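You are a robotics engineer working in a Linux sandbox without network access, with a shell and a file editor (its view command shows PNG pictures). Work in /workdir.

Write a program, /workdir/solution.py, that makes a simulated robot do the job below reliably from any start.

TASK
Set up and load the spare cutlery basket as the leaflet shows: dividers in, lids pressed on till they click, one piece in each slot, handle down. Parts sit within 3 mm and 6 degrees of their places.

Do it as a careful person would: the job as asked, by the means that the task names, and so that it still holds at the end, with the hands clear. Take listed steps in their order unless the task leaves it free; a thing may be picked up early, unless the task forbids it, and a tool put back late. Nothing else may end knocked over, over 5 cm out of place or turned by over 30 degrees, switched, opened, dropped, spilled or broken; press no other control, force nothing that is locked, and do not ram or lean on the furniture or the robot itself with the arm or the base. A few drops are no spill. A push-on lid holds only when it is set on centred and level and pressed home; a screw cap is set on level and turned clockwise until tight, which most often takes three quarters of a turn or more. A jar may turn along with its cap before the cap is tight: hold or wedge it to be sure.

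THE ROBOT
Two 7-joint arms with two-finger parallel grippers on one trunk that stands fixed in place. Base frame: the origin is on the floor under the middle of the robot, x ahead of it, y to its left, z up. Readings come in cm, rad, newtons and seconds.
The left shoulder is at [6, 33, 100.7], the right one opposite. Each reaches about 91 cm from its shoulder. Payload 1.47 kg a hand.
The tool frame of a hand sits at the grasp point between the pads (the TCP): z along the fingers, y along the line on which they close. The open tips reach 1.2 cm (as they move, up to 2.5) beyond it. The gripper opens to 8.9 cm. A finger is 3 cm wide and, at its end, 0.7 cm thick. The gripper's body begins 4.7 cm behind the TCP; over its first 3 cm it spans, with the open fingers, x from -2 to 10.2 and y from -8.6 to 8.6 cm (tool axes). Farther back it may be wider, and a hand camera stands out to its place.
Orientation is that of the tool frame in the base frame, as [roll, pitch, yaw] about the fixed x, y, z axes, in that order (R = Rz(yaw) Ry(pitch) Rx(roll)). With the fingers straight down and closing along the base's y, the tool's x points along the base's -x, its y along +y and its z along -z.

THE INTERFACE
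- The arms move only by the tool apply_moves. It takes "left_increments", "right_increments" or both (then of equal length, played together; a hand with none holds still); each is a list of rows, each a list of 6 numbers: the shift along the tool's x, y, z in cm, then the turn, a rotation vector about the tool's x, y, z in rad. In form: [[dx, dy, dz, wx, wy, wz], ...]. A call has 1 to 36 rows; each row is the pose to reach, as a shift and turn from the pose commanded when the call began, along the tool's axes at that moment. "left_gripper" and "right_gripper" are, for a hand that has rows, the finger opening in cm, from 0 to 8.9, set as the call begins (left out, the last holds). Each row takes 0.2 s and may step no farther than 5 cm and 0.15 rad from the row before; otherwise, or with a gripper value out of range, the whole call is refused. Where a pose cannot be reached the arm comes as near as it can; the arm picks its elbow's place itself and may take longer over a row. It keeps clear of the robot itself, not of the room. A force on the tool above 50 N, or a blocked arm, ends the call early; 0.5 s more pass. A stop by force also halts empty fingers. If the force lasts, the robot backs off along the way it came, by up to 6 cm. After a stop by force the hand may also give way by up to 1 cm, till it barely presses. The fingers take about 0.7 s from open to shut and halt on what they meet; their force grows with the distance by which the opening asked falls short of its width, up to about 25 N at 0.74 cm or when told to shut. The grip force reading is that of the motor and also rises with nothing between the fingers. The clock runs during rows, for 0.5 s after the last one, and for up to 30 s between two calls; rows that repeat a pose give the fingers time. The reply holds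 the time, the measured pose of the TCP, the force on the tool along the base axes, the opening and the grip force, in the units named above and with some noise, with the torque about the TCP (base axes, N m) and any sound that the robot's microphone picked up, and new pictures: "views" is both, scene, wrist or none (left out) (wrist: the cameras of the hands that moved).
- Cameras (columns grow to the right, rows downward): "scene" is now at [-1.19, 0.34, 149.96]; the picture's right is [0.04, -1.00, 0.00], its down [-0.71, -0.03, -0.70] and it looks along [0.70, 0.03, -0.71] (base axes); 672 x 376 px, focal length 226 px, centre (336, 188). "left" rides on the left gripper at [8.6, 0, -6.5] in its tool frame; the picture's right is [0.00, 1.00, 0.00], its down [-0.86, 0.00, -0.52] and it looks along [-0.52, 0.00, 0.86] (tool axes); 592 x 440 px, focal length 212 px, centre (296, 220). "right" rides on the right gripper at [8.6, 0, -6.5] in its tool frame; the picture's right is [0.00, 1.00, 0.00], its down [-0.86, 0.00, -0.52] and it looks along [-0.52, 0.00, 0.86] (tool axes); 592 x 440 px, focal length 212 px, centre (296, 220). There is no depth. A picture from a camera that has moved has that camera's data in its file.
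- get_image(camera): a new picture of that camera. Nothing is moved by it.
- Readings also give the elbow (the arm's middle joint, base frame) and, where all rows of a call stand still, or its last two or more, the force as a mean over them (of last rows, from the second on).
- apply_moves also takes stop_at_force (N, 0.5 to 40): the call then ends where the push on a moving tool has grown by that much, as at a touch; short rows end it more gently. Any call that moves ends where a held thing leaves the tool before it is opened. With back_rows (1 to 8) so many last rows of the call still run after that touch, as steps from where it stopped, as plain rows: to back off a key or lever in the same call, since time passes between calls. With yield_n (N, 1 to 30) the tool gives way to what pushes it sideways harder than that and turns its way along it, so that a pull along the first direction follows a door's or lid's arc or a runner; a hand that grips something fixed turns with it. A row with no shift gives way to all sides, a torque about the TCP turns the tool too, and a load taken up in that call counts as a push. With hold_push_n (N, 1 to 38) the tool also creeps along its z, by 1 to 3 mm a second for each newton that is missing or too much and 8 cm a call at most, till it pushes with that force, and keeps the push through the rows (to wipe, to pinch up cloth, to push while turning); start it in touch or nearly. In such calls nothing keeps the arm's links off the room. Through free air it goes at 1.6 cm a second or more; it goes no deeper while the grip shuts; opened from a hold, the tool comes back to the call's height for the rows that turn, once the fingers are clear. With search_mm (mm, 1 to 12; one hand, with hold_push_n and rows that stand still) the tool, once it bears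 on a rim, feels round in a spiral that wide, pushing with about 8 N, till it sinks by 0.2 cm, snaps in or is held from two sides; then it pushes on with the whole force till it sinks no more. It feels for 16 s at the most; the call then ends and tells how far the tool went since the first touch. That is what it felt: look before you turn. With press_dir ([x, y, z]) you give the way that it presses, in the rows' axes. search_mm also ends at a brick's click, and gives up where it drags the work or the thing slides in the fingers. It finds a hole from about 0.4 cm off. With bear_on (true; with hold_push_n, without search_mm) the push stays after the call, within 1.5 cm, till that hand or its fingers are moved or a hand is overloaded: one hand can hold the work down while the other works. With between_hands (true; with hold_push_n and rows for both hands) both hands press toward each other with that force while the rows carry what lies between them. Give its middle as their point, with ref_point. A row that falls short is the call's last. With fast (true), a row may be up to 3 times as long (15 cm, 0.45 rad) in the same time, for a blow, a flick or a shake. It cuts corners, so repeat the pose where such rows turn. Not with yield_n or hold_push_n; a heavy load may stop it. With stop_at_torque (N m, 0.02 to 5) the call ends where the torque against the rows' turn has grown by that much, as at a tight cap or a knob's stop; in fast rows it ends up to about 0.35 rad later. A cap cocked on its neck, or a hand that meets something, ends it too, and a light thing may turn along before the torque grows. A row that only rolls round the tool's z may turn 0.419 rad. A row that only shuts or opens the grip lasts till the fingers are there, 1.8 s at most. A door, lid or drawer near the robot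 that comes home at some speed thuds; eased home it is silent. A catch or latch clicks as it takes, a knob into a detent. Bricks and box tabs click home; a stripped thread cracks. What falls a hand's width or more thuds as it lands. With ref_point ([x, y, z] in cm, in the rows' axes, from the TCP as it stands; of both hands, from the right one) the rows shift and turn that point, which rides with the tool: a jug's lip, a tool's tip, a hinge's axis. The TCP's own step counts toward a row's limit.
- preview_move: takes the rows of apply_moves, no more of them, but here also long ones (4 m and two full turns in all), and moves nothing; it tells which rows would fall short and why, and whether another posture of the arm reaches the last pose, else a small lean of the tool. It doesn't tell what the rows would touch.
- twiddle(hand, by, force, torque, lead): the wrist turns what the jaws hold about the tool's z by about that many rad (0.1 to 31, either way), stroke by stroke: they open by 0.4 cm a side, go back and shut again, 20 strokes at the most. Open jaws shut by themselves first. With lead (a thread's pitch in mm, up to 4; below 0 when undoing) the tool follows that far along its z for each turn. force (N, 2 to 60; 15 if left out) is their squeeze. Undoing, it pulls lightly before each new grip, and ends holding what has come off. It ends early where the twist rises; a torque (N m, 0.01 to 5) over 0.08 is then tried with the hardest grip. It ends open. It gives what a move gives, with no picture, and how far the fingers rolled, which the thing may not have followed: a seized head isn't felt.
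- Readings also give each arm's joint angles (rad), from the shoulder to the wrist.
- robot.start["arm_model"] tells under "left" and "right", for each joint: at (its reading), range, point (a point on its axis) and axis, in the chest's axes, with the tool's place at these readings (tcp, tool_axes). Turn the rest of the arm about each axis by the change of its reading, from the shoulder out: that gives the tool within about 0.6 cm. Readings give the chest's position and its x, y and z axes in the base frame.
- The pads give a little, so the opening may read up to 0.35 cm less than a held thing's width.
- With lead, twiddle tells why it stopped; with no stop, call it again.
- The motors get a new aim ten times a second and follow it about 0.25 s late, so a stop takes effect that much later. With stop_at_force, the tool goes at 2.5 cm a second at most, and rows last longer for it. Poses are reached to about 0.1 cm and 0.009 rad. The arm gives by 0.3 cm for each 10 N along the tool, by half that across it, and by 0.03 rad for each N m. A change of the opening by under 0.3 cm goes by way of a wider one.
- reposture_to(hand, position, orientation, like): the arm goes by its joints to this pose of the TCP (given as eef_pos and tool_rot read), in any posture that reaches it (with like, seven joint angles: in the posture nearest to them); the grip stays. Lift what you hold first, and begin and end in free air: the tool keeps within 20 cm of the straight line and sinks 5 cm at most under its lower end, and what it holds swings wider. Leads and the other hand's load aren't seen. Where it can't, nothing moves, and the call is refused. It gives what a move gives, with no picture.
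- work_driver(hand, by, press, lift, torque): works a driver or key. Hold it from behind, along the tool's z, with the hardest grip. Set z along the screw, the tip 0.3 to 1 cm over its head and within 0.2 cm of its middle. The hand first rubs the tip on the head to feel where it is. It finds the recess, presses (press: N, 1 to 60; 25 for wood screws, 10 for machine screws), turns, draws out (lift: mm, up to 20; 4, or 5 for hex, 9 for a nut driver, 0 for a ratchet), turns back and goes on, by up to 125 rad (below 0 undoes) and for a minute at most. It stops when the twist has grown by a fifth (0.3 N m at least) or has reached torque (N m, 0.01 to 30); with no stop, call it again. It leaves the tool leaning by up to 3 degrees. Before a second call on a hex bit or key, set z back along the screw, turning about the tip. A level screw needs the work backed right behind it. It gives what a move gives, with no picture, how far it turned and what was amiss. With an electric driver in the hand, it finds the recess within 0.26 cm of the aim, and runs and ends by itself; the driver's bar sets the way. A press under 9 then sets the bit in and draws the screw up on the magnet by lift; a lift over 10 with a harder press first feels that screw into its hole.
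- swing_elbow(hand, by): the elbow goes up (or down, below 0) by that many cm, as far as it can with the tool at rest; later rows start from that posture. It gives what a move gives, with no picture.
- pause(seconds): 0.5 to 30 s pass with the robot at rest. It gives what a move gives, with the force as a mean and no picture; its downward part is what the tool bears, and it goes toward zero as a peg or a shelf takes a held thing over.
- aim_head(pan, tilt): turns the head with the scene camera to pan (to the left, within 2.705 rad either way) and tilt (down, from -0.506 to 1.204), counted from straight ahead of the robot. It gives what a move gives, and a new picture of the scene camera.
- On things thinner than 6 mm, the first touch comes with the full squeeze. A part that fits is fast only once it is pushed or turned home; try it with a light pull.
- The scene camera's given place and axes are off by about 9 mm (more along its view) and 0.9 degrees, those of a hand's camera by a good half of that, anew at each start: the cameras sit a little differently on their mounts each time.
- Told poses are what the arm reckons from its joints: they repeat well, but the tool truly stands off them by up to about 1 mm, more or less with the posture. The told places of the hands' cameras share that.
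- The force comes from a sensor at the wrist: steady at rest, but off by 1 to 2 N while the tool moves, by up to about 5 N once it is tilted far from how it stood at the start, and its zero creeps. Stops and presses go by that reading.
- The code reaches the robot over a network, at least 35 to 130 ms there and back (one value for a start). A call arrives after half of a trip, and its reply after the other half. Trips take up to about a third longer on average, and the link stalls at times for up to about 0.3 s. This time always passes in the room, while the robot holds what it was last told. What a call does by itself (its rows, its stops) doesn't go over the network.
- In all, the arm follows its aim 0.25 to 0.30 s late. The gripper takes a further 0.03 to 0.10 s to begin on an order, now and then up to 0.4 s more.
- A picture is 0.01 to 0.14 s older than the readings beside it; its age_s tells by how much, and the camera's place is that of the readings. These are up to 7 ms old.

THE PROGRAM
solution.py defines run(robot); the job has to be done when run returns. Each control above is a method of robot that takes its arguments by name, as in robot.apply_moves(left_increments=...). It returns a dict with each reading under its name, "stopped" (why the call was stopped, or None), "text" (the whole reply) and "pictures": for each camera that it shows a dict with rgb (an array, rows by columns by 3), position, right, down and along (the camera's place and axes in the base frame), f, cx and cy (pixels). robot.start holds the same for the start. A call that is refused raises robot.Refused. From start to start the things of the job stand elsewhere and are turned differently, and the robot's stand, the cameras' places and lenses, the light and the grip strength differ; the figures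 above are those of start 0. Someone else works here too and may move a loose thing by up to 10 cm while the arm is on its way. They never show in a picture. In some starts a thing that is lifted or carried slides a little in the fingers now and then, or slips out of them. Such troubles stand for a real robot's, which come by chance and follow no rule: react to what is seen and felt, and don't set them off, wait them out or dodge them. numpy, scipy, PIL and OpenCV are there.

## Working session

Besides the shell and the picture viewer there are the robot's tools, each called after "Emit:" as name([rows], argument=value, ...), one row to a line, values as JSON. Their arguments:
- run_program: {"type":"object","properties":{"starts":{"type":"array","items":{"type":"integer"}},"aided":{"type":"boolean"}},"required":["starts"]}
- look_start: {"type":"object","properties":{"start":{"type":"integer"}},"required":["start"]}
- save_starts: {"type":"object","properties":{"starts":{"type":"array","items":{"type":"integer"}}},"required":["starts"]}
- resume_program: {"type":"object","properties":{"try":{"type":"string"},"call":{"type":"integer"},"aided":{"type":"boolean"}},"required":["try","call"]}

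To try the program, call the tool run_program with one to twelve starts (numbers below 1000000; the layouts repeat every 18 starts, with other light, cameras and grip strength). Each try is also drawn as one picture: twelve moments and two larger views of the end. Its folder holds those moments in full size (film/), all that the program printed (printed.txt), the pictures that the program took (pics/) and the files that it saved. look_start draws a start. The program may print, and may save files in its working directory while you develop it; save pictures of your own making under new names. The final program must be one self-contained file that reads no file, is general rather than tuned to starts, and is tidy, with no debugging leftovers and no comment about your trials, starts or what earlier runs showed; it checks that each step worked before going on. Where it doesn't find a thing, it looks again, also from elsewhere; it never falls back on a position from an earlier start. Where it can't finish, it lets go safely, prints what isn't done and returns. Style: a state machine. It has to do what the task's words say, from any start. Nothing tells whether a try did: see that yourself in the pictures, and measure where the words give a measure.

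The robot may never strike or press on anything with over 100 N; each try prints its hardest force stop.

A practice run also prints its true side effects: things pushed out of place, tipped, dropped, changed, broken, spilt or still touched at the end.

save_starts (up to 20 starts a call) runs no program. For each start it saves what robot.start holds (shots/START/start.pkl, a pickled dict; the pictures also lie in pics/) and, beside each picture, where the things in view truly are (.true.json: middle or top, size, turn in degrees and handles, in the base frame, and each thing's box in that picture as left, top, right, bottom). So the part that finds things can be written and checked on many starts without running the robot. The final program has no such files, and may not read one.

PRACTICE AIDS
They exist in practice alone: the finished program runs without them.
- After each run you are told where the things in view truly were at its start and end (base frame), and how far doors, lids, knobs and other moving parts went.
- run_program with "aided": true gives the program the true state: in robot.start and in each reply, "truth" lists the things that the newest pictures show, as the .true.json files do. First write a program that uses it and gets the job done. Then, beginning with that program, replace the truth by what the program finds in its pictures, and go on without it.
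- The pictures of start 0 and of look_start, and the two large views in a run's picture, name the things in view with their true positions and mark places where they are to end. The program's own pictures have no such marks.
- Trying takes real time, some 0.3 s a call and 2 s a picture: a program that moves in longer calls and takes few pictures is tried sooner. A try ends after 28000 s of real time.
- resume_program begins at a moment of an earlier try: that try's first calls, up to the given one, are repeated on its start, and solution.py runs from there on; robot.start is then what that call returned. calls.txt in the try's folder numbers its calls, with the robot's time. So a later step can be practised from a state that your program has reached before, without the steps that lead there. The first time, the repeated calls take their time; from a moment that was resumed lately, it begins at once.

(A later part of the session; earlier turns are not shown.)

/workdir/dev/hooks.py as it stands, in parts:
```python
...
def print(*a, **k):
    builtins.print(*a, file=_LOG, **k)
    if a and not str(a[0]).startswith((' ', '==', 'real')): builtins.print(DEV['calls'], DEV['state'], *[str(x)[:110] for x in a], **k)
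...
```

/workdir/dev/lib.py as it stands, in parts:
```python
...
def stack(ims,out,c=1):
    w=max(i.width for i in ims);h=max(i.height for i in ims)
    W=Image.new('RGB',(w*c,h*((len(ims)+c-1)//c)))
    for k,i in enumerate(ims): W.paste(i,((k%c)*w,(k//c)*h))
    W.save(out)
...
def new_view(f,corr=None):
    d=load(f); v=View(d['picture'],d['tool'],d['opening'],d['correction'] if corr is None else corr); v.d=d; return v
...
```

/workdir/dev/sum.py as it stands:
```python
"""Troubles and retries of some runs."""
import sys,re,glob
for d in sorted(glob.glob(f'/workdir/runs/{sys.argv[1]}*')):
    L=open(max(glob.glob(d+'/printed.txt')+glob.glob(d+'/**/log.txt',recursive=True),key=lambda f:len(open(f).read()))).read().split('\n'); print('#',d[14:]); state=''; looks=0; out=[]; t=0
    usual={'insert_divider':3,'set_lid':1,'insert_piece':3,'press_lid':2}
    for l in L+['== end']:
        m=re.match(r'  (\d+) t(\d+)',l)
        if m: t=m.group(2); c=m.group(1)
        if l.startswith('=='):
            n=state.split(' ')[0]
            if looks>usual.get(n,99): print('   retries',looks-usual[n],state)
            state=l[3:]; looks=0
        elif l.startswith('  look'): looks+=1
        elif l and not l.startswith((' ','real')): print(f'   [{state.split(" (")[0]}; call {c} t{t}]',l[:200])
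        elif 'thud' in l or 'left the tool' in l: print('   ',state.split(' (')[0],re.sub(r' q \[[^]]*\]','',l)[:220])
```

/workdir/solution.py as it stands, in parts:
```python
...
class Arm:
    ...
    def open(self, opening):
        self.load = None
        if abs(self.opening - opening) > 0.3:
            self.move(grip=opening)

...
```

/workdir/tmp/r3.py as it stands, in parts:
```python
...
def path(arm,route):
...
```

```bash
cd /workdir && export OMP_NUM_THREADS=1 && cat tmp/last.py && python3 tmp/last.py 026_start144 026_start148 026_start140 && ls runs | tail -14 && python3 dev/sum.py 026 | cut -c1-400
```

```text
import sys; sys.path.insert(0,'dev')
from lib import *
ims=[]
for d in sys.argv[1:]:
    fs=sorted(glob.glob(f'runs/{d}/pics/*.png'))
    fs=[f for f in fs if 'scene' not in f]
    im=Image.open(fs[-1]).convert('RGB').crop((120,40,472,400)).resize((704,720),Image.BICUBIC); ImageDraw.Draw(im).text((4,4),d,fill=(255,255,0)); ims.append(im)
stack(ims,'tmp/last.png',2)
025_start136
025_start137
026_start138
026_start139
026_start140
026_start141
026_start142
026_start143
026_start144
026_start145
026_start146
026_start147
026_start148
026_start149
# 026_start138
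   [finish ; call 577 t1073] The basket is set up and loaded.
# 026_start139
   [pick lid 1; call 105 t231] lid 1: the fingers did not get hold of the lid
   retries 1 insert_piece dinner fork 3 (call 298, cpu 84, real 962)
   [finish ; call 618 t1170] The basket is set up and loaded.
# 026_start140
   retries 1 insert_piece dinner fork 3 (call 275, cpu 73, real 873)
   [insert_piece cake fork 2; call 452 t856] cake fork 2: the cake fork does not sit in the fingers as it should
   [pick cake fork 2; call 465 t884] cake fork 2: the cake fork is not where it was
   [finish ; call 661 t1232] The basket is set up and loaded.
# 026_start141
   retries 1 set_lid lid 2 (call 138, cpu 50, real 531)
   [pick dinner fork 1; call 218 t434] dinner fork 1: the fingers did not get hold of the dinner fork
   retries 1 insert_piece dinner fork 2 (call 289, cpu 82, real 927)
   [finish ; call 705 t1389] The basket is set up and loaded.
# 026_start142
    press_lid lid 1   126 t275 r app 4 [63.3, 1.6, 87.19] F [0.4, -0.2, 2.4] w 2.65 stopped in row 3 (right hand): the held thing left the tool; the commanded pose is now the measured one
   [press_lid lid 1; call 126 t275] lid 1: the right arm was stopped: stopped in row 3 (right hand): the held thing left the tool; the commanded pose is now the measured one
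   [insert_piece coffee spoon 1; call 531 t1018] coffee spoon 1: reposture_to was refused: it found no way there; nothing moved
   [insert_piece coffee spoon 2; call 574 t1095] coffee spoon 2: reposture_to was refused: it found no way there; nothing moved
   [insert_piece coffee spoon 3; call 618 t1174] coffee spoon 3: reposture_to was refused: it found no way there; nothing moved
   [finish ; call 635 t1206] The basket is set up and loaded.
# 026_start143
   [finish ; call 649 t1260] The basket is set up and loaded.
# 026_start144
   retries 1 set_lid lid 1 (call 114, cpu 48, real 473)
    insert_piece dinner fork 1   227 t445 l rep  [63.85, -1.44, 109.87] F [0.3, 0.8, -0.4] w 0.0 heard: thud
   [insert_piece dinner fork 1; call 227 t445] dinner fork 1: the part slipped out of the fingers
   retries 1 insert_piece cake fork 2 (call 536, cpu 139, real 1553)
   [finish ; call 729 t1414] The basket is set up and loaded.
# 026_start145
    press_lid lid 2   139 t289 r app 4 [67.93, 0.58, 87.05] F [-0.8, 0.3, 1.6] w 2.59 stopped in row 3 (right hand): the held thing left the tool; the commanded pose is now the measured one
   [press_lid lid 2; call 139 t289] lid 2: the right arm was stopped: stopped in row 3 (right hand): the held thing left the tool; the commanded pose is now the measured one
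   [pick lid 3; call 159 t324] lid 3: the fingers did not get hold of the lid
   [insert_piece cake fork 2; call 477 t894] cake fork 2: reposture_to was refused: it found no way there; nothing moved
   [finish ; call 628 t1158] The basket is set up and loaded.
# 026_start146
    pick divider 1   37 t107 l app 5 [47.15, 9.82, 88.13] F [0.0, -0.3, 0.4] w 0.0 stopped in row 5 (left hand): the held thing left the tool; the commanded pose is now the measured one
   [pick divider 1; call 37 t107] divider 1: the part slipped out of the fingers
   [pick lid 2; call 166 t374] lid 2: the part slipped out of the fingers
   [pick lid 2; call 190 t429] lid 2: the fingers did not get hold of the lid
    press_lid lid 4   280 t603 r app 4 [64.79, -6.17, 86.39] F [-0.4, -0.3, -0.5] w 2.55 stopped in row 1 (right hand): the held thing left the tool; the commanded pose is now the measured one
   [press_lid lid 4; call 280 t603] lid 4: the right arm was stopped: stopped in row 1 (right hand): the held thing left the tool; the commanded pose is now the measured one
   retries 3 insert_piece coffee spoon 3 (call 686, cpu 167, real 1893)
   [finish ; call 707 t1410] The basket is set up and loaded.
# 026_start147
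   [finish ; call 602 t1098] The basket is set up and loaded.
# 026_start148
   [pick coffee spoon 1; call 545 t1065] coffee spoon 1: the fingers did not get hold of the coffee spoon
   [finish ; call 687 t1348] The basket is set up and loaded.
# 026_start149
    press_lid lid 2   143 t296 r app 4 [63.38, 5.8, 86.69] F [-0.7, 0.0, 1.5] w 2.58 stopped in row 3 (right hand): the held thing left the tool; the commanded pose is now the measured one
   [press_lid lid 2; call 143 t296] lid 2: the right arm was stopped: stopped in row 3 (right hand): the held thing left the tool; the commanded pose is now the measured one
   [finish ; call 600 t1134] The basket is set up and loaded.
```

View /workdir/tmp/last.png

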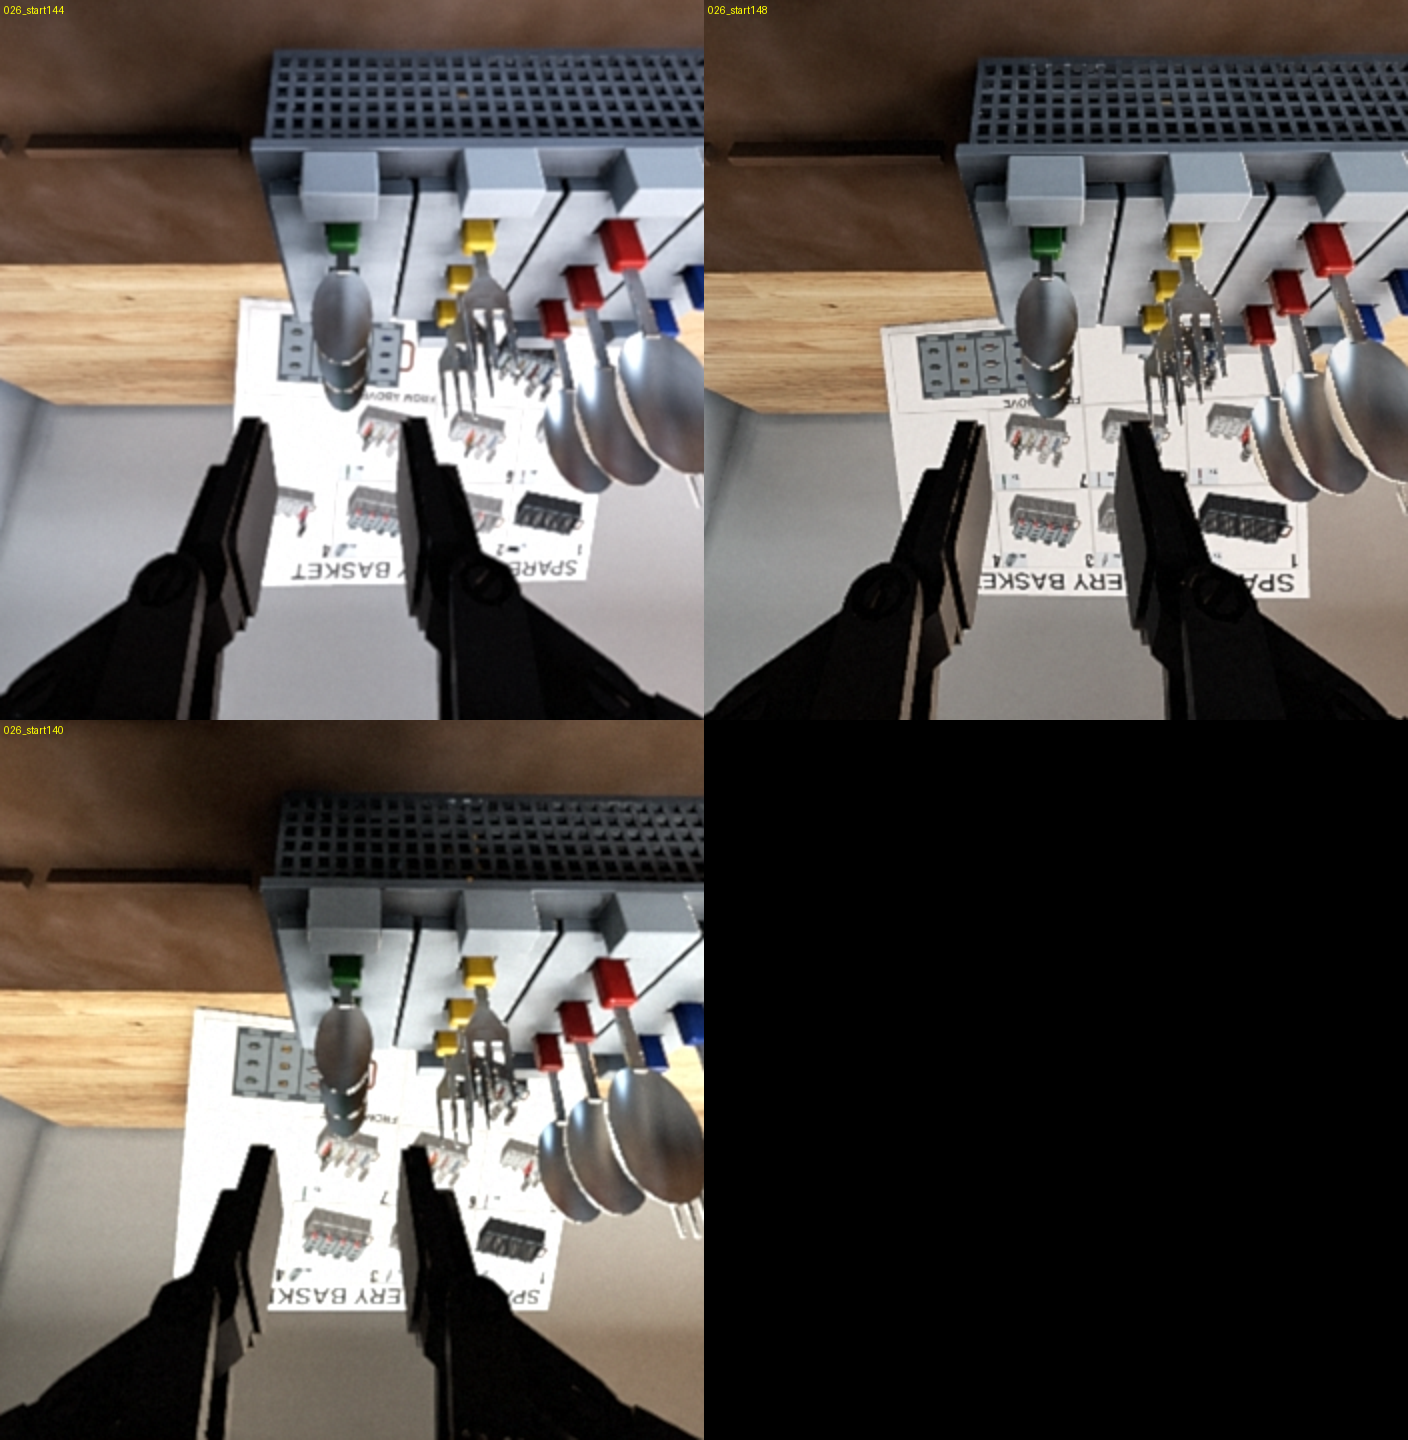

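```bash
cd /workdir && ls runs/026_start146 runs/026_start146/film && python3 dev/tl.py 026_start146 30 110 | cut -c1-170
```

```text
runs/026_start146:
calls.txt
film
film.png
log.txt
pics
printed.txt
solution.py
state_0000_find_basket.pkl
state_0004_calibrate.pkl
state_0022_search.pkl
state_0029_choose.pkl
state_0029_pick.pkl
state_0037_recover.pkl
state_0039_find_basket.pkl
state_0042_inspect.pkl
state_0045_search.pkl
state_0052_survey.pkl
state_0062_choose.pkl
state_0062_search.pkl
state_0069_choose.pkl
state_0069_pick.pkl
state_0077_insert_divider.pkl
state_0089_choose.pkl
state_0089_pick.pkl
state_0100_insert_divider.pkl
state_0113_choose.pkl
state_0113_pick.pkl
state_0122_insert_divider.pkl
state_0135_choose.pkl
state_0135_pick.pkl
state_0145_set_lid.pkl
state_0152_press_lid.pkl
state_0158_choose.pkl
state_0158_pick.pkl
state_0166_recover.pkl
state_0168_find_basket.pkl
state_0172_inspect.pkl
state_0177_search.pkl
state_0184_choose.pkl
state_0184_pick.pkl
state_0190_recover.pkl
state_0192_find_basket.pkl
state_0195_inspect.pkl
state_0198_search.pkl
state_0205_survey.pkl
state_0214_choose.pkl
state_0214_pick.pkl
state_0224_set_lid.pkl
state_0232_press_lid.pkl
state_0238_choose.pkl
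state_0238_pick.pkl
state_0246_set_lid.pkl
state_0254_press_lid.pkl
state_0260_choose.pkl
state_0260_pick.pkl
state_0268_set_lid.pkl
state_0275_press_lid.pkl
state_0280_recover.pkl
state_0282_find_basket.pkl
state_0286_inspect.pkl
state_0291_press_lid.pkl
state_0297_choose.pkl
state_0297_pick.pkl
state_0305_hand_over.pkl
state_0319_insert_piece.pkl
state_0332_choose.pkl
state_0332_pick.pkl
state_0340_hand_over.pkl
state_0353_insert_piece.pkl
state_0366_choose.pkl
state_0366_pick.pkl
state_0373_hand_over.pkl
state_0384_insert_piece.pkl
state_0397_choose.pkl
state_0397_pick.pkl
state_0404_hand_over.pkl
state_0421_insert_piece.pkl
state_0434_choose.pkl
state_0434_pick.pkl
state_0441_hand_over.pkl
state_0454_insert_piece.pkl
state_0467_choose.pkl
state_0467_pick.pkl
state_0476_hand_over.pkl
state_0488_insert_piece.pkl
state_0501_choose.pkl
state_0501_pick.pkl
state_0510_hand_over.pkl
state_0522_insert_piece.pkl
state_0535_choose.pkl
state_0535_pick.pkl
state_0541_hand_over.pkl
state_0555_insert_piece.pkl
state_0568_choose.pkl
state_0568_pick.pkl
state_0576_hand_over.pkl
state_0587_insert_piece.pkl
state_0600_choose.pkl
state_0600_pick.pkl
state_0608_hand_over.pkl
state_0620_insert_piece.pkl
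state_0633_choose.pkl
state_0633_pick.pkl
state_0641_hand_over.pkl
state_0653_insert_piece.pkl
state_0666_choose.pkl
state_0666_pick.pkl
state_0674_hand_over.pkl
state_0686_insert_piece.pkl
state_0708_choose.pkl
state_0708_finish.pkl
v0004_find_basket_r.pkl
v0006_calibrate_r.pkl
v0008_calibrate_r.pkl
v0010_calibrate_r.pkl
v0012_calibrate_r.pkl
v0016_calibrate_l.pkl
v0018_calibrate_l.pkl
v0020_calibrate_l.pkl
v0022_calibrate_l.pkl
v0024_search_l.pkl
v0026_search_l.pkl
v0029_search_r.pkl
v0033_pick_l.pkl
v0042_find_basket_l.pkl
v0047_search_l.pkl
v0049_search_l.pkl
v0052_search_r.pkl
v0055_survey_l.pkl
v0057_survey_l.pkl
v0059_survey_l.pkl
v0062_survey_r.pkl
v0064_search_r.pkl
v0067_search_l.pkl
v0069_search_l.pkl
v0073_pick_r.pkl
v0082_insert_divider_l.pkl
v0083_insert_divider_r.pkl
v0089_insert_divider_r.pkl
v0096_pick_l.pkl
v0106_insert_divider_r.pkl
v0107_insert_divider_l.pkl
v0113_insert_divider_l.pkl
v0118_pick_r.pkl
v0128_insert_divider_l.pkl
v0129_insert_divider_r.pkl
v0135_insert_divider_r.pkl
v0141_pick_l.pkl
v0148_set_lid_l.pkl
v0153_press_lid_l.pkl
v0158_press_lid_l.pkl
v0162_pick_r.pkl
v0172_find_basket_l.pkl
v0179_search_r.pkl
v0182_search_l.pkl
v0184_search_l.pkl
v0187_pick_l.pkl
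v0195_find_basket_l.pkl
v0200_search_l.pkl
v0202_search_l.pkl
v0205_search_r.pkl
v0208_survey_l.pkl
v0210_survey_l.pkl
v0212_survey_l.pkl
v0214_survey_l.pkl
v0220_pick_r.pkl
v0228_set_lid_r.pkl
v0233_press_lid_r.pkl
v0238_press_lid_r.pkl
v0242_pick_l.pkl
v0250_set_lid_l.pkl
v0255_press_lid_l.pkl
v0260_press_lid_l.pkl
v0264_pick_r.pkl
v0271_set_lid_r.pkl
v0276_press_lid_r.pkl
v0286_find_basket_l.pkl
v0292_press_lid_r.pkl
v0297_press_lid_r.pkl
v0301_pick_l.pkl
v0313_hand_over_l.pkl
v0314_hand_over_r.pkl
v0324_insert_piece_r.pkl
v0326_insert_piece_r.pkl
v0332_insert_piece_r.pkl
v0336_pick_l.pkl
v0347_hand_over_l.pkl
v0348_hand_over_r.pkl
v0358_insert_piece_r.pkl
v0360_insert_piece_r.pkl
v0366_insert_piece_r.pkl
v0369_pick_l.pkl
v0378_hand_over_l.pkl
v0379_hand_over_r.pkl
v0389_insert_piece_r.pkl
v0391_insert_piece_r.pkl
v0397_insert_piece_r.pkl
v0400_pick_l.pkl
v0412_hand_over_l.pkl
v0413_hand_over_r.pkl
v0415_hand_over_l.pkl
v0416_hand_over_r.pkl
v0426_insert_piece_r.pkl
v0428_insert_piece_r.pkl
v0434_insert_piece_r.pkl
v0437_pick_l.pkl
v0448_hand_over_l.pkl
v0449_hand_over_r.pkl
v0459_insert_piece_r.pkl
v0461_insert_piece_r.pkl
v0467_insert_piece_r.pkl
v0472_pick_r.pkl
v0482_hand_over_r.pkl
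v0483_hand_over_l.pkl
v0493_insert_piece_l.pkl
v0495_insert_piece_l.pkl
v0501_insert_piece_l.pkl
v0506_pick_l.pkl
v0516_hand_over_l.pkl
v0517_hand_over_r.pkl
v0527_insert_piece_r.pkl
v0529_insert_piece_r.pkl
v0535_insert_piece_r.pkl
v0537_pick_r.pkl
v0549_hand_over_r.pkl
v0550_hand_over_l.pkl
v0560_insert_piece_l.pkl
v0562_insert_piece_l.pkl
v0568_insert_piece_l.pkl
v0572_pick_r.pkl
v0581_hand_over_r.pkl
v0582_hand_over_l.pkl
v0592_insert_piece_l.pkl
v0594_insert_piece_l.pkl
v0600_insert_piece_l.pkl
v0604_pick_r.pkl
v0614_hand_over_r.pkl
v0615_hand_over_l.pkl
v0625_insert_piece_l.pkl
v0627_insert_piece_l.pkl
v0633_insert_piece_l.pkl
v0637_pick_r.pkl
v0647_hand_over_r.pkl
v0648_hand_over_l.pkl
v0658_insert_piece_l.pkl
v0660_insert_piece_l.pkl
v0666_insert_piece_l.pkl
v0670_pick_r.pkl
v0680_hand_over_r.pkl
v0681_hand_over_l.pkl
v0691_insert_piece_l.pkl
v0693_insert_piece_l.pkl
v0698_insert_piece_l.pkl
v0700_insert_piece_l.pkl
v0702_insert_piece_l.pkl
v0708_insert_piece_l.pkl

runs/026_start146/film:
00_0s.png
01_54s.png
02_99s.png
03_171s.png
04_243s.png
05_340s.png
06_474s.png
07_650s.png
08_847s.png
09_1047s.png
10_1225s.png
11_1414s.png
 fit divider share 0.91 at [47.76 4.61 74.8 ] [0. 0. 0.21]
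 fit divider share 0.95 at [47.78 9.79 74.76] [-0. -0.07 0.15]
  37 t107 l app 5 [47.15, 9.82, 88.13] F [0.0, -0.3, 0.4] w 0.0 stopped in row 5 (left hand): the held thing left the tool; the co
divider 1: the part slipped out of the fingers
== survey divider 1 (call 52
 spots [47.65 1.72 75.8 ]
 mesh share 0.51 moved [-0.03 -0.24 0.21] [-3.52 -2.39 1.89] mid [47.78 -0.92 78.25] [-1.88 -0.08 0.26]
 loose divider [47.79 -1.04 74.61 -1.88 -0.08 0.26] [47.78 -0.92 78.25]
 loose divider [46.16 9.81 74.8 -0. -0. -0.07] [46.16 9.81 78.45]
 plan right [47.39 9.81 74.78 -0. 0.12 0.1 ] cost 3.08 (180, np.int64(0), np.False_)
== pick divider 1 (call 69
 fit divider share 1.00 at [48.15 4.5 74.8 ] [ 0. -0. -0.22]
 fit divider share 1.00 at [47.72 9.64 74.78] [0. 0.08 0.26]
 fit divider share 1.00 at [47.72 9.64 74.76] [ -0. -0.08 -179.74]
== insert_divider divider 1 (call 77
 mesh share 0.47 moved [0.07 0. 0.06] [-0. -0.17 -0. ] mid [64.14 8.74 89.8 ] [-0.02 0.27 -0.29]
 fit divider share 0.96 at [64.29 8.5 75.14] [-0. -0.2 0.01]
 plan left [47.81 4.62 74.79 -0. 0.04 0.34] cost 3.03 (0, np.int64(0), np.False_)
== pick divider 2 (call 89
 fit divider share 0.98 at [47.75 -0.56 74.8 ] [0. 0. 0.05]
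 fit divider share 0.98 at [47.79 4.63 74.77] [ 0. -0.08 -0.02]
== insert_divider divider 2 (call 100
 mesh share 0.53 moved [-0.07 0. -0.16] [-0. -0.08 -0. ] mid [64.18 2.49 90. ] [-0.09 0.29 -0.14]
  110 t274 l app 20 [63.53, 2.64, 82.54] F [-1.5, -0.6, 0.5] w 0.39 stopped in row 20 (left hand): the force on the tool changed b
```

```bash
cd /workdir && export OMP_NUM_THREADS=1 && cat > tmp/q1.py <<'E'
import sys; sys.path.insert(0,'dev')
from lib import *
import pickle
fs=sorted(glob.glob('runs/026_start146/pics/*.png'))
print([f.split('/')[-1] for f in fs[20:45]])
E
python3 tmp/q1.py; sed -n 1,60p dev/lib.py
```

```text
['073_left.png', '075_left.png', '077_left.png', '081_right.png', '084_right.png', '087_left.png', '090_left.png', '095_right.png', '106_left.png', '107_right.png', '114_right.png', '122_left.png', '133_right.png', '134_left.png', '141_left.png', '146_right.png', '157_left.png', '159_right.png', '165_right.png', '172_left.png', '180_left.png', '185_left.png', '190_left.png', '195_right.png', '206_left.png']
import sys,glob,pickle,os,json,time
sys.path.insert(0,'/workdir/dev')
for f in sorted(glob.glob('/workdir/src/*.py')): exec(compile(open(f).read(),f,'exec'))
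from PIL import Image, ImageDraw
np.set_printoptions(suppress=True,linewidth=200,precision=3)
def stack(ims,out,c=1):
    w=max(i.width for i in ims);h=max(i.height for i in ims)
    W=Image.new('RGB',(w*c,h*((len(ims)+c-1)//c)))
    for k,i in enumerate(ims): W.paste(i,((k%c)*w,(k//c)*h))
    W.save(out)
def load(f): return pickle.load(open(glob.glob(f)[0],'rb'))
def tool_of(r,h): return pose_of(r[h+'_eef_pos'],Rotation.from_euler('xyz',r[h+'_tool_rot']).as_matrix())
def old_view(f,corr=np.eye(4)):
    d=load(f); h=d['cam']; return View(d,pose_of(*d[h+'_pose']),d[h+'_w'],corr)
def new_view(f,corr=None):
    d=load(f); v=View(d['picture'],d['tool'],d['opening'],d['correction'] if corr is None else corr); v.d=d; return v
def show(p): return np.round(np.r_[p[:3,3],Rotation.from_matrix(p[:3,:3]).as_euler('xyz',degrees=True)],2)
def draw(view,items,scale=1,crop=None,label='',screens=()):
    im=Image.fromarray(view.rgb.astype(np.uint8)).resize((592*scale,440*scale),Image.BICUBIC); dr=ImageDraw.Draw(im)
    for pose,shape in items:
        e=shape.edges(placed(inverse(pose),view.camera[:3,3])); uv=(view.project(placed(pose,e.points))+.5)*scale
        for u,v in uv: dr.rectangle([u-.5,v-.5,u+.5,v+.5],fill=(255,0,255))
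        P,px,n,_=match_edges(view,view.camera,pose,shape,screens,1.3)
        for u,v in (px+.5)*scale: dr.rectangle([u-.5,v-.5,u+.5,v+.5],fill=(0,255,0))
    if crop: im=im.crop(tuple(int(c*scale) for c in crop))
    ImageDraw.Draw(im).text((3,3),label,fill=(255,255,0)); return im
def linkages(i=6):
    s=load(f'/workdir/shots/{i}/start.pkl'); ch=pose_of(s['chest position'],np.transpose(s['chest axes']))
    return {h:Linkage(s['arm_model'][h],ch) for h in ('left','right')}
```

```bash
cd /workdir && export OMP_NUM_THREADS=1 && cat > tmp/q1.py <<'E'
import sys; sys.path.insert(0,'dev')
from lib import *
ims=[]
for n in ('v0135_insert_divider_r','v0148_set_lid_l'):
    v=new_view(f'runs/026_start146/{n}.pkl')
    ims.append(Image.fromarray(v.rgb.astype(np.uint8)))
stack(ims,'tmp/a.png',2)
E
python3 tmp/q1.py
```

```text
(no output)
```

View /workdir/tmp/a.png

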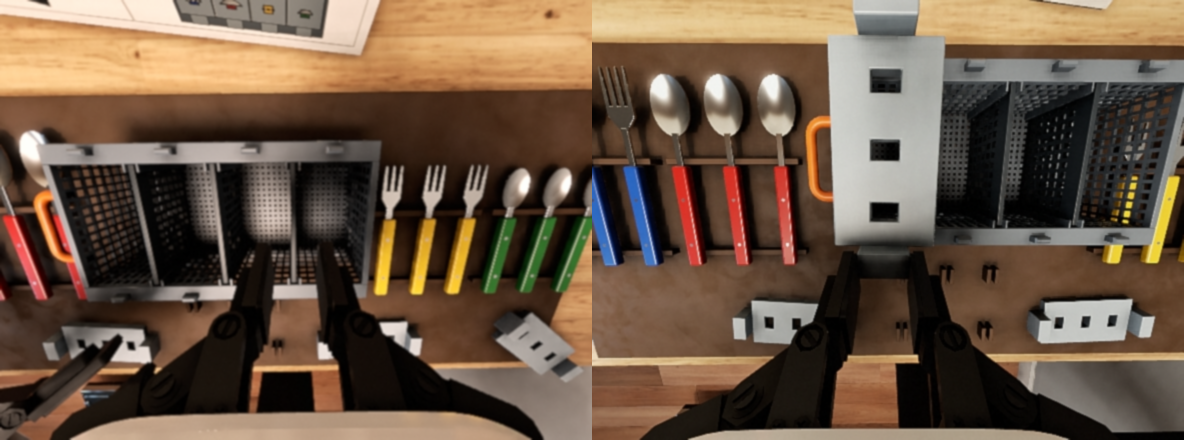

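```bash
cd /workdir && export OMP_NUM_THREADS=1 && cat dev/build.py && cat tmp/fk3.py | head -60 && python3 dev/build.py && wc solution.py && awk 'length>120' solution.py && grep -n -i -E "open\(['\"]|pickle|debug|trial|start [0-9]|truth|TODO" solution.py; python3 -m pyflakes solution.py 2>&1 | head
```

```text
import sys,glob
text=''.join(open(f).read() for f in sorted(glob.glob('/workdir/src/*.py')))
if len(sys.argv)>1:
    text+=open('/workdir/dev/hooks.py').read()+'\nSTOP = '+(sys.argv[2] if len(sys.argv)>2 else 'None')+'\nDROP = '+(sys.argv[3] if len(sys.argv)>3 else 'None')+'\n'
if len(sys.argv)>4: text+=open(sys.argv[4]).read()
open('/workdir/solution.py','w').write(text)
compile(text,'solution.py','exec'); print(text.count('\n'),'lines')
import sys; sys.path.insert(0,'dev')
import fake, lib
from lib import *
G=lib.__dict__
G['STEPS']=[s for s in STEPS if s.label in ('divider 1','lid 2', 'lid 3', 'soup spoon 1', 'cake fork 1')]
fake.simulate(53,-0.5,1)
2124 lines
  2124  13411 107669 solution.py
1638:        self.bench, self.todo = Bench(), list(STEPS)
1648:                print(f"{self.todo[0].label if self.todo else 'at the end'}: {trouble}")
1656:        return self.todo[0]
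1666:        return sum(part.kind is kind for part in parts) < sum(step.kind is kind for step in self.todo)
1709:        self.bench.fitted.append(Part(self.todo.pop(0).kind, pose))
1777:            for kind in {step.kind for step in self.todo}:
1808:        if not self.todo or len(self.tried) >= MOST_TRIES:
2108:        undone = [step.label for step in self.todo]
python3.13: No module named pyflakes
```

```bash
cd /workdir && cat tmp/r7.txt | tail -40
```

```text
(48, -0.5) dinner l y 41->-4 yaw -0->-90 base h17 d6 r0.4 | st 0.1/0.0 h12,17 d9,9 r0.6 |
(48, -0.5) dinner l y 37->-4 yaw -0->-90 base h23 d4 r0.7 | st 0.1/0.0 h17,12 d6,9 r0.6 |
(48, -0.5) soup s l y 27->-4 yaw -0->-90 base h29 d4 r1.9 | st 0.1/0.0 h11,11 d9,9 r0.2 |
(48, -0.5) soup s r y -3->2 yaw -90->60 base h24 d9 r1.0 | st 0.2/0.1 h24,14 d9,10 r1.1 |
(48, -0.5) soup s l y 22->-4 yaw -0->-90 base h29 d4 r2.1 | st 0.1/0.0 h16,11 d9,9 r0.5 |
(48, -0.5) cake f l y -19->-4 yaw 0->-90 base h17 d9 r0.2 | st 0.0/0.1 h12,7 d9,9 r0.2 |
(48, -0.5) cake f r y -23->2 yaw -0->90 base h23 d4 r1.4 | st 0.1/0.0 h17,12 d9,9 r0.6 |
(48, -0.5) coffee r y -32->2 yaw -0->90 base h23 d4 r1.0 | st 0.1/0.0 h11,11 d9,9 r0.2 |
(48, -0.5) coffee l y -2->-3 yaw 90->-60 base h16 d9 r0.8 | st 0.1/0.1 h19,14 d3,9 r3.8 |
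(48, -0.5) coffee r y -36->2 yaw -0->90 base h23 d4 r0.9 | st 0.1/0.0 h11,11 d9,9 r0.4 |
(48, -5.5) dinner l y 36->-8 yaw -0->-90 base h17 d6 r0.4 | st 0.1/0.0 h12,17 d9,9 r0.6 |
(48, -5.5) dinner l y 32->-8 yaw -0->-90 base h23 d4 r0.8 | st 0.1/0.0 h17,12 d6,9 r0.6 |
(48, -5.5) soup s l y 22->-8 yaw -0->-90 base h29 d4 r1.9 | st 0.1/0.0 h7,11 d9,9 r0.1 |
(48, -5.5) soup s l y -8->-8 yaw -90->-60 base h24 d9 r0.9 | st 0.1/0.1 h24,14 d9,10 r1.0 |
(48, -5.5) soup s l y 17->-8 yaw -0->-90 base h29 d4 r2.2 | st 0.1/0.0 h16,11 d9,9 r0.5 |
(48, -5.5) cake f r y -24->-2 yaw 0->90 base h23 d4 r1.8 | st 0.1/0.1 h23,12 d9,9 r0.6 |
(48, -5.5) cake f r y -28->-2 yaw -0->90 base h23 d4 r1.3 | st 0.1/0.0 h17,12 d9,9 r0.6 |
(48, -5.5) coffee r y -37->-2 yaw -0->90 base h23 d4 r1.0 | st 0.1/0.0 h11,11 d9,9 r0.2 |
(48, -5.5) coffee l y -7->-8 yaw 90->-60 base h32 d-1 r6.3 | st 0.1/0.0 h19,14 d3,9 r3.8 |
(48, -5.5) coffee r y -42->-2 yaw -0->90 base h23 d4 r0.8 | st 0.1/0.0 h11,11 d9,9 r0.4 |
(43, -5.5) dinner l y 36->-8 yaw -0->-90 base h17 d6 r0.2 | st 0.1/0.0 h12,17 d9,9 r0.5 |
(43, -5.5) dinner l y 32->-8 yaw -0->-90 base h23 d4 r0.8 | st 0.1/0.0 h17,17 d6,9 r0.9 |
(43, -5.5) soup s l y 22->-8 yaw -0->-90 base h29 d4 r1.9 | st 0.1/0.0 h11,11 d9,9 r0.2 |
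(43, -5.5) soup s r y -8->-5 yaw -90->90 base h22 d8 r3.6 | st 0.2/0.2 h22,15 d8,9 r3.6 |
(43, -5.5) soup s l y 17->-8 yaw -0->-90 base h29 d4 r2.2 | st 0.1/0.0 h16,11 d9,9 r0.5 |
(43, -5.5) cake f l y -24->-8 yaw 0->-90 base h17 d9 r0.0 | st 0.0/0.1 h12,7 d9,9 r0.2 |
(43, -5.5) cake f r y -28->-2 yaw -0->90 base h23 d4 r1.3 | st 0.1/0.0 h17,12 d9,9 r0.6 |
(43, -5.5) coffee r y -37->-2 yaw -0->90 base h23 d4 r0.9 | st 0.1/0.0 h11,11 d9,9 r0.4 |
(43, -5.5) coffee l y -7->-8 yaw 90->-60 base h32 d-1 r6.9 | st 0.2/0.1 h19,14 d3,9 r3.9 |
(43, -5.5) coffee r y -42->-2 yaw -0->90 base h23 d4 r0.8 | st 0.1/0.0 h11,16 d9,9 r0.6 |
(43, -0.5) dinner l y 41->-4 yaw -0->-90 base h17 d6 r0.4 | st 0.1/0.0 h12,17 d9,9 r0.5 |
(43, -0.5) dinner l y 37->-4 yaw -0->-90 base h23 d4 r0.7 | st 0.1/0.0 h17,17 d6,9 r0.9 |
(43, -0.5) soup s l y 27->-4 yaw -0->-90 base h29 d4 r1.8 | st 0.1/0.0 h11,11 d9,9 r0.2 |
(43, -0.5) soup s r y -3->1 yaw -90->60 base h26 d-1 r3.8 | st 0.2/0.1 h20,15 d9,11 r0.8 |
(43, -0.5) soup s l y 22->-4 yaw -0->-90 base h29 d4 r2.1 | st 0.1/0.0 h16,11 d9,9 r0.5 |
(43, -0.5) cake f l y -19->-4 yaw 0->-90 base h17 d9 r0.0 | st 0.0/0.1 h12,7 d9,9 r0.2 |
(43, -0.5) cake f r y -23->2 yaw -0->90 base h23 d4 r1.4 | st 0.1/0.0 h17,12 d9,9 r0.6 |
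(43, -0.5) coffee r y -32->2 yaw -0->90 base h23 d4 r1.0 | st 0.1/0.0 h11,11 d9,9 r0.4 |
(43, -0.5) coffee l y 4->-1 yaw 90->-90 base h20 d3 r7.6 | st 0.1/0.1 h20,15 d2,9 r7.4 |
(43, -0.5) coffee r y -36->2 yaw -0->90 base h23 d4 r0.8 | st 0.1/0.0 h11,16 d9,9 r0.6 |
```

```bash
cd /workdir && export OMP_NUM_THREADS=1 && python3 - <<'E'
import ast,re,collections
t=open('solution.py').read(); tree=ast.parse(t)
names=collections.Counter(re.findall(r'[A-Za-z_]\w*',t))
defs=set()
for n in ast.walk(tree):
    if isinstance(n,(ast.FunctionDef,ast.ClassDef)): defs.add(n.name)
    if isinstance(n,ast.Name) and isinstance(n.ctx,ast.Store): defs.add(n.id)
    if isinstance(n,ast.Attribute) and isinstance(n.ctx,ast.Store): defs.add(n.attr)
    if isinstance(n,ast.alias): defs.add((n.asname or n.name).split('.')[0])
print([d for d in defs if names[d]<2])
# unused locals
for f in ast.walk(tree):
    if isinstance(f,ast.FunctionDef):
        st={n.id for n in ast.walk(f) if isinstance(n,ast.Name) and isinstance(n.ctx,ast.Store)}|{a.arg for a in f.args.args}
        ld={n.id for n in ast.walk(f) if isinstance(n,ast.Name) and isinstance(n.ctx,ast.Load)}
        u=st-ld-{'_','self'}
        if u: print(f.name,u)
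E
time REAL=1 python3 tmp/fk3.py 2>&1 | tail -5; cp solution.py tmp/clean_027.py
```

```text
['lay_down', 'press_lid', 'search', 'set_lid', 'insert_piece', 'survey', 'inspect', 'finish', 'hand_over', 'choose', 'recover', 'drag', 'insert_divider']
edges {'eye'}
edges {'eye'}
offers {'held'}
edges {'eye'}
grips {'pose'}
edges {'eye'}
edges {'eye'}
The basket is set up and loaded.
(53, -0.5, 1) t 406 calls 168 cpu 33 worst 0.3 l0(3.0) l0(3.1) r0(3.1) l5(5.9) l0(0.4) r0(3.7)
real	0m33.534s
user	0m33.226s
sys	0m0.554s
```

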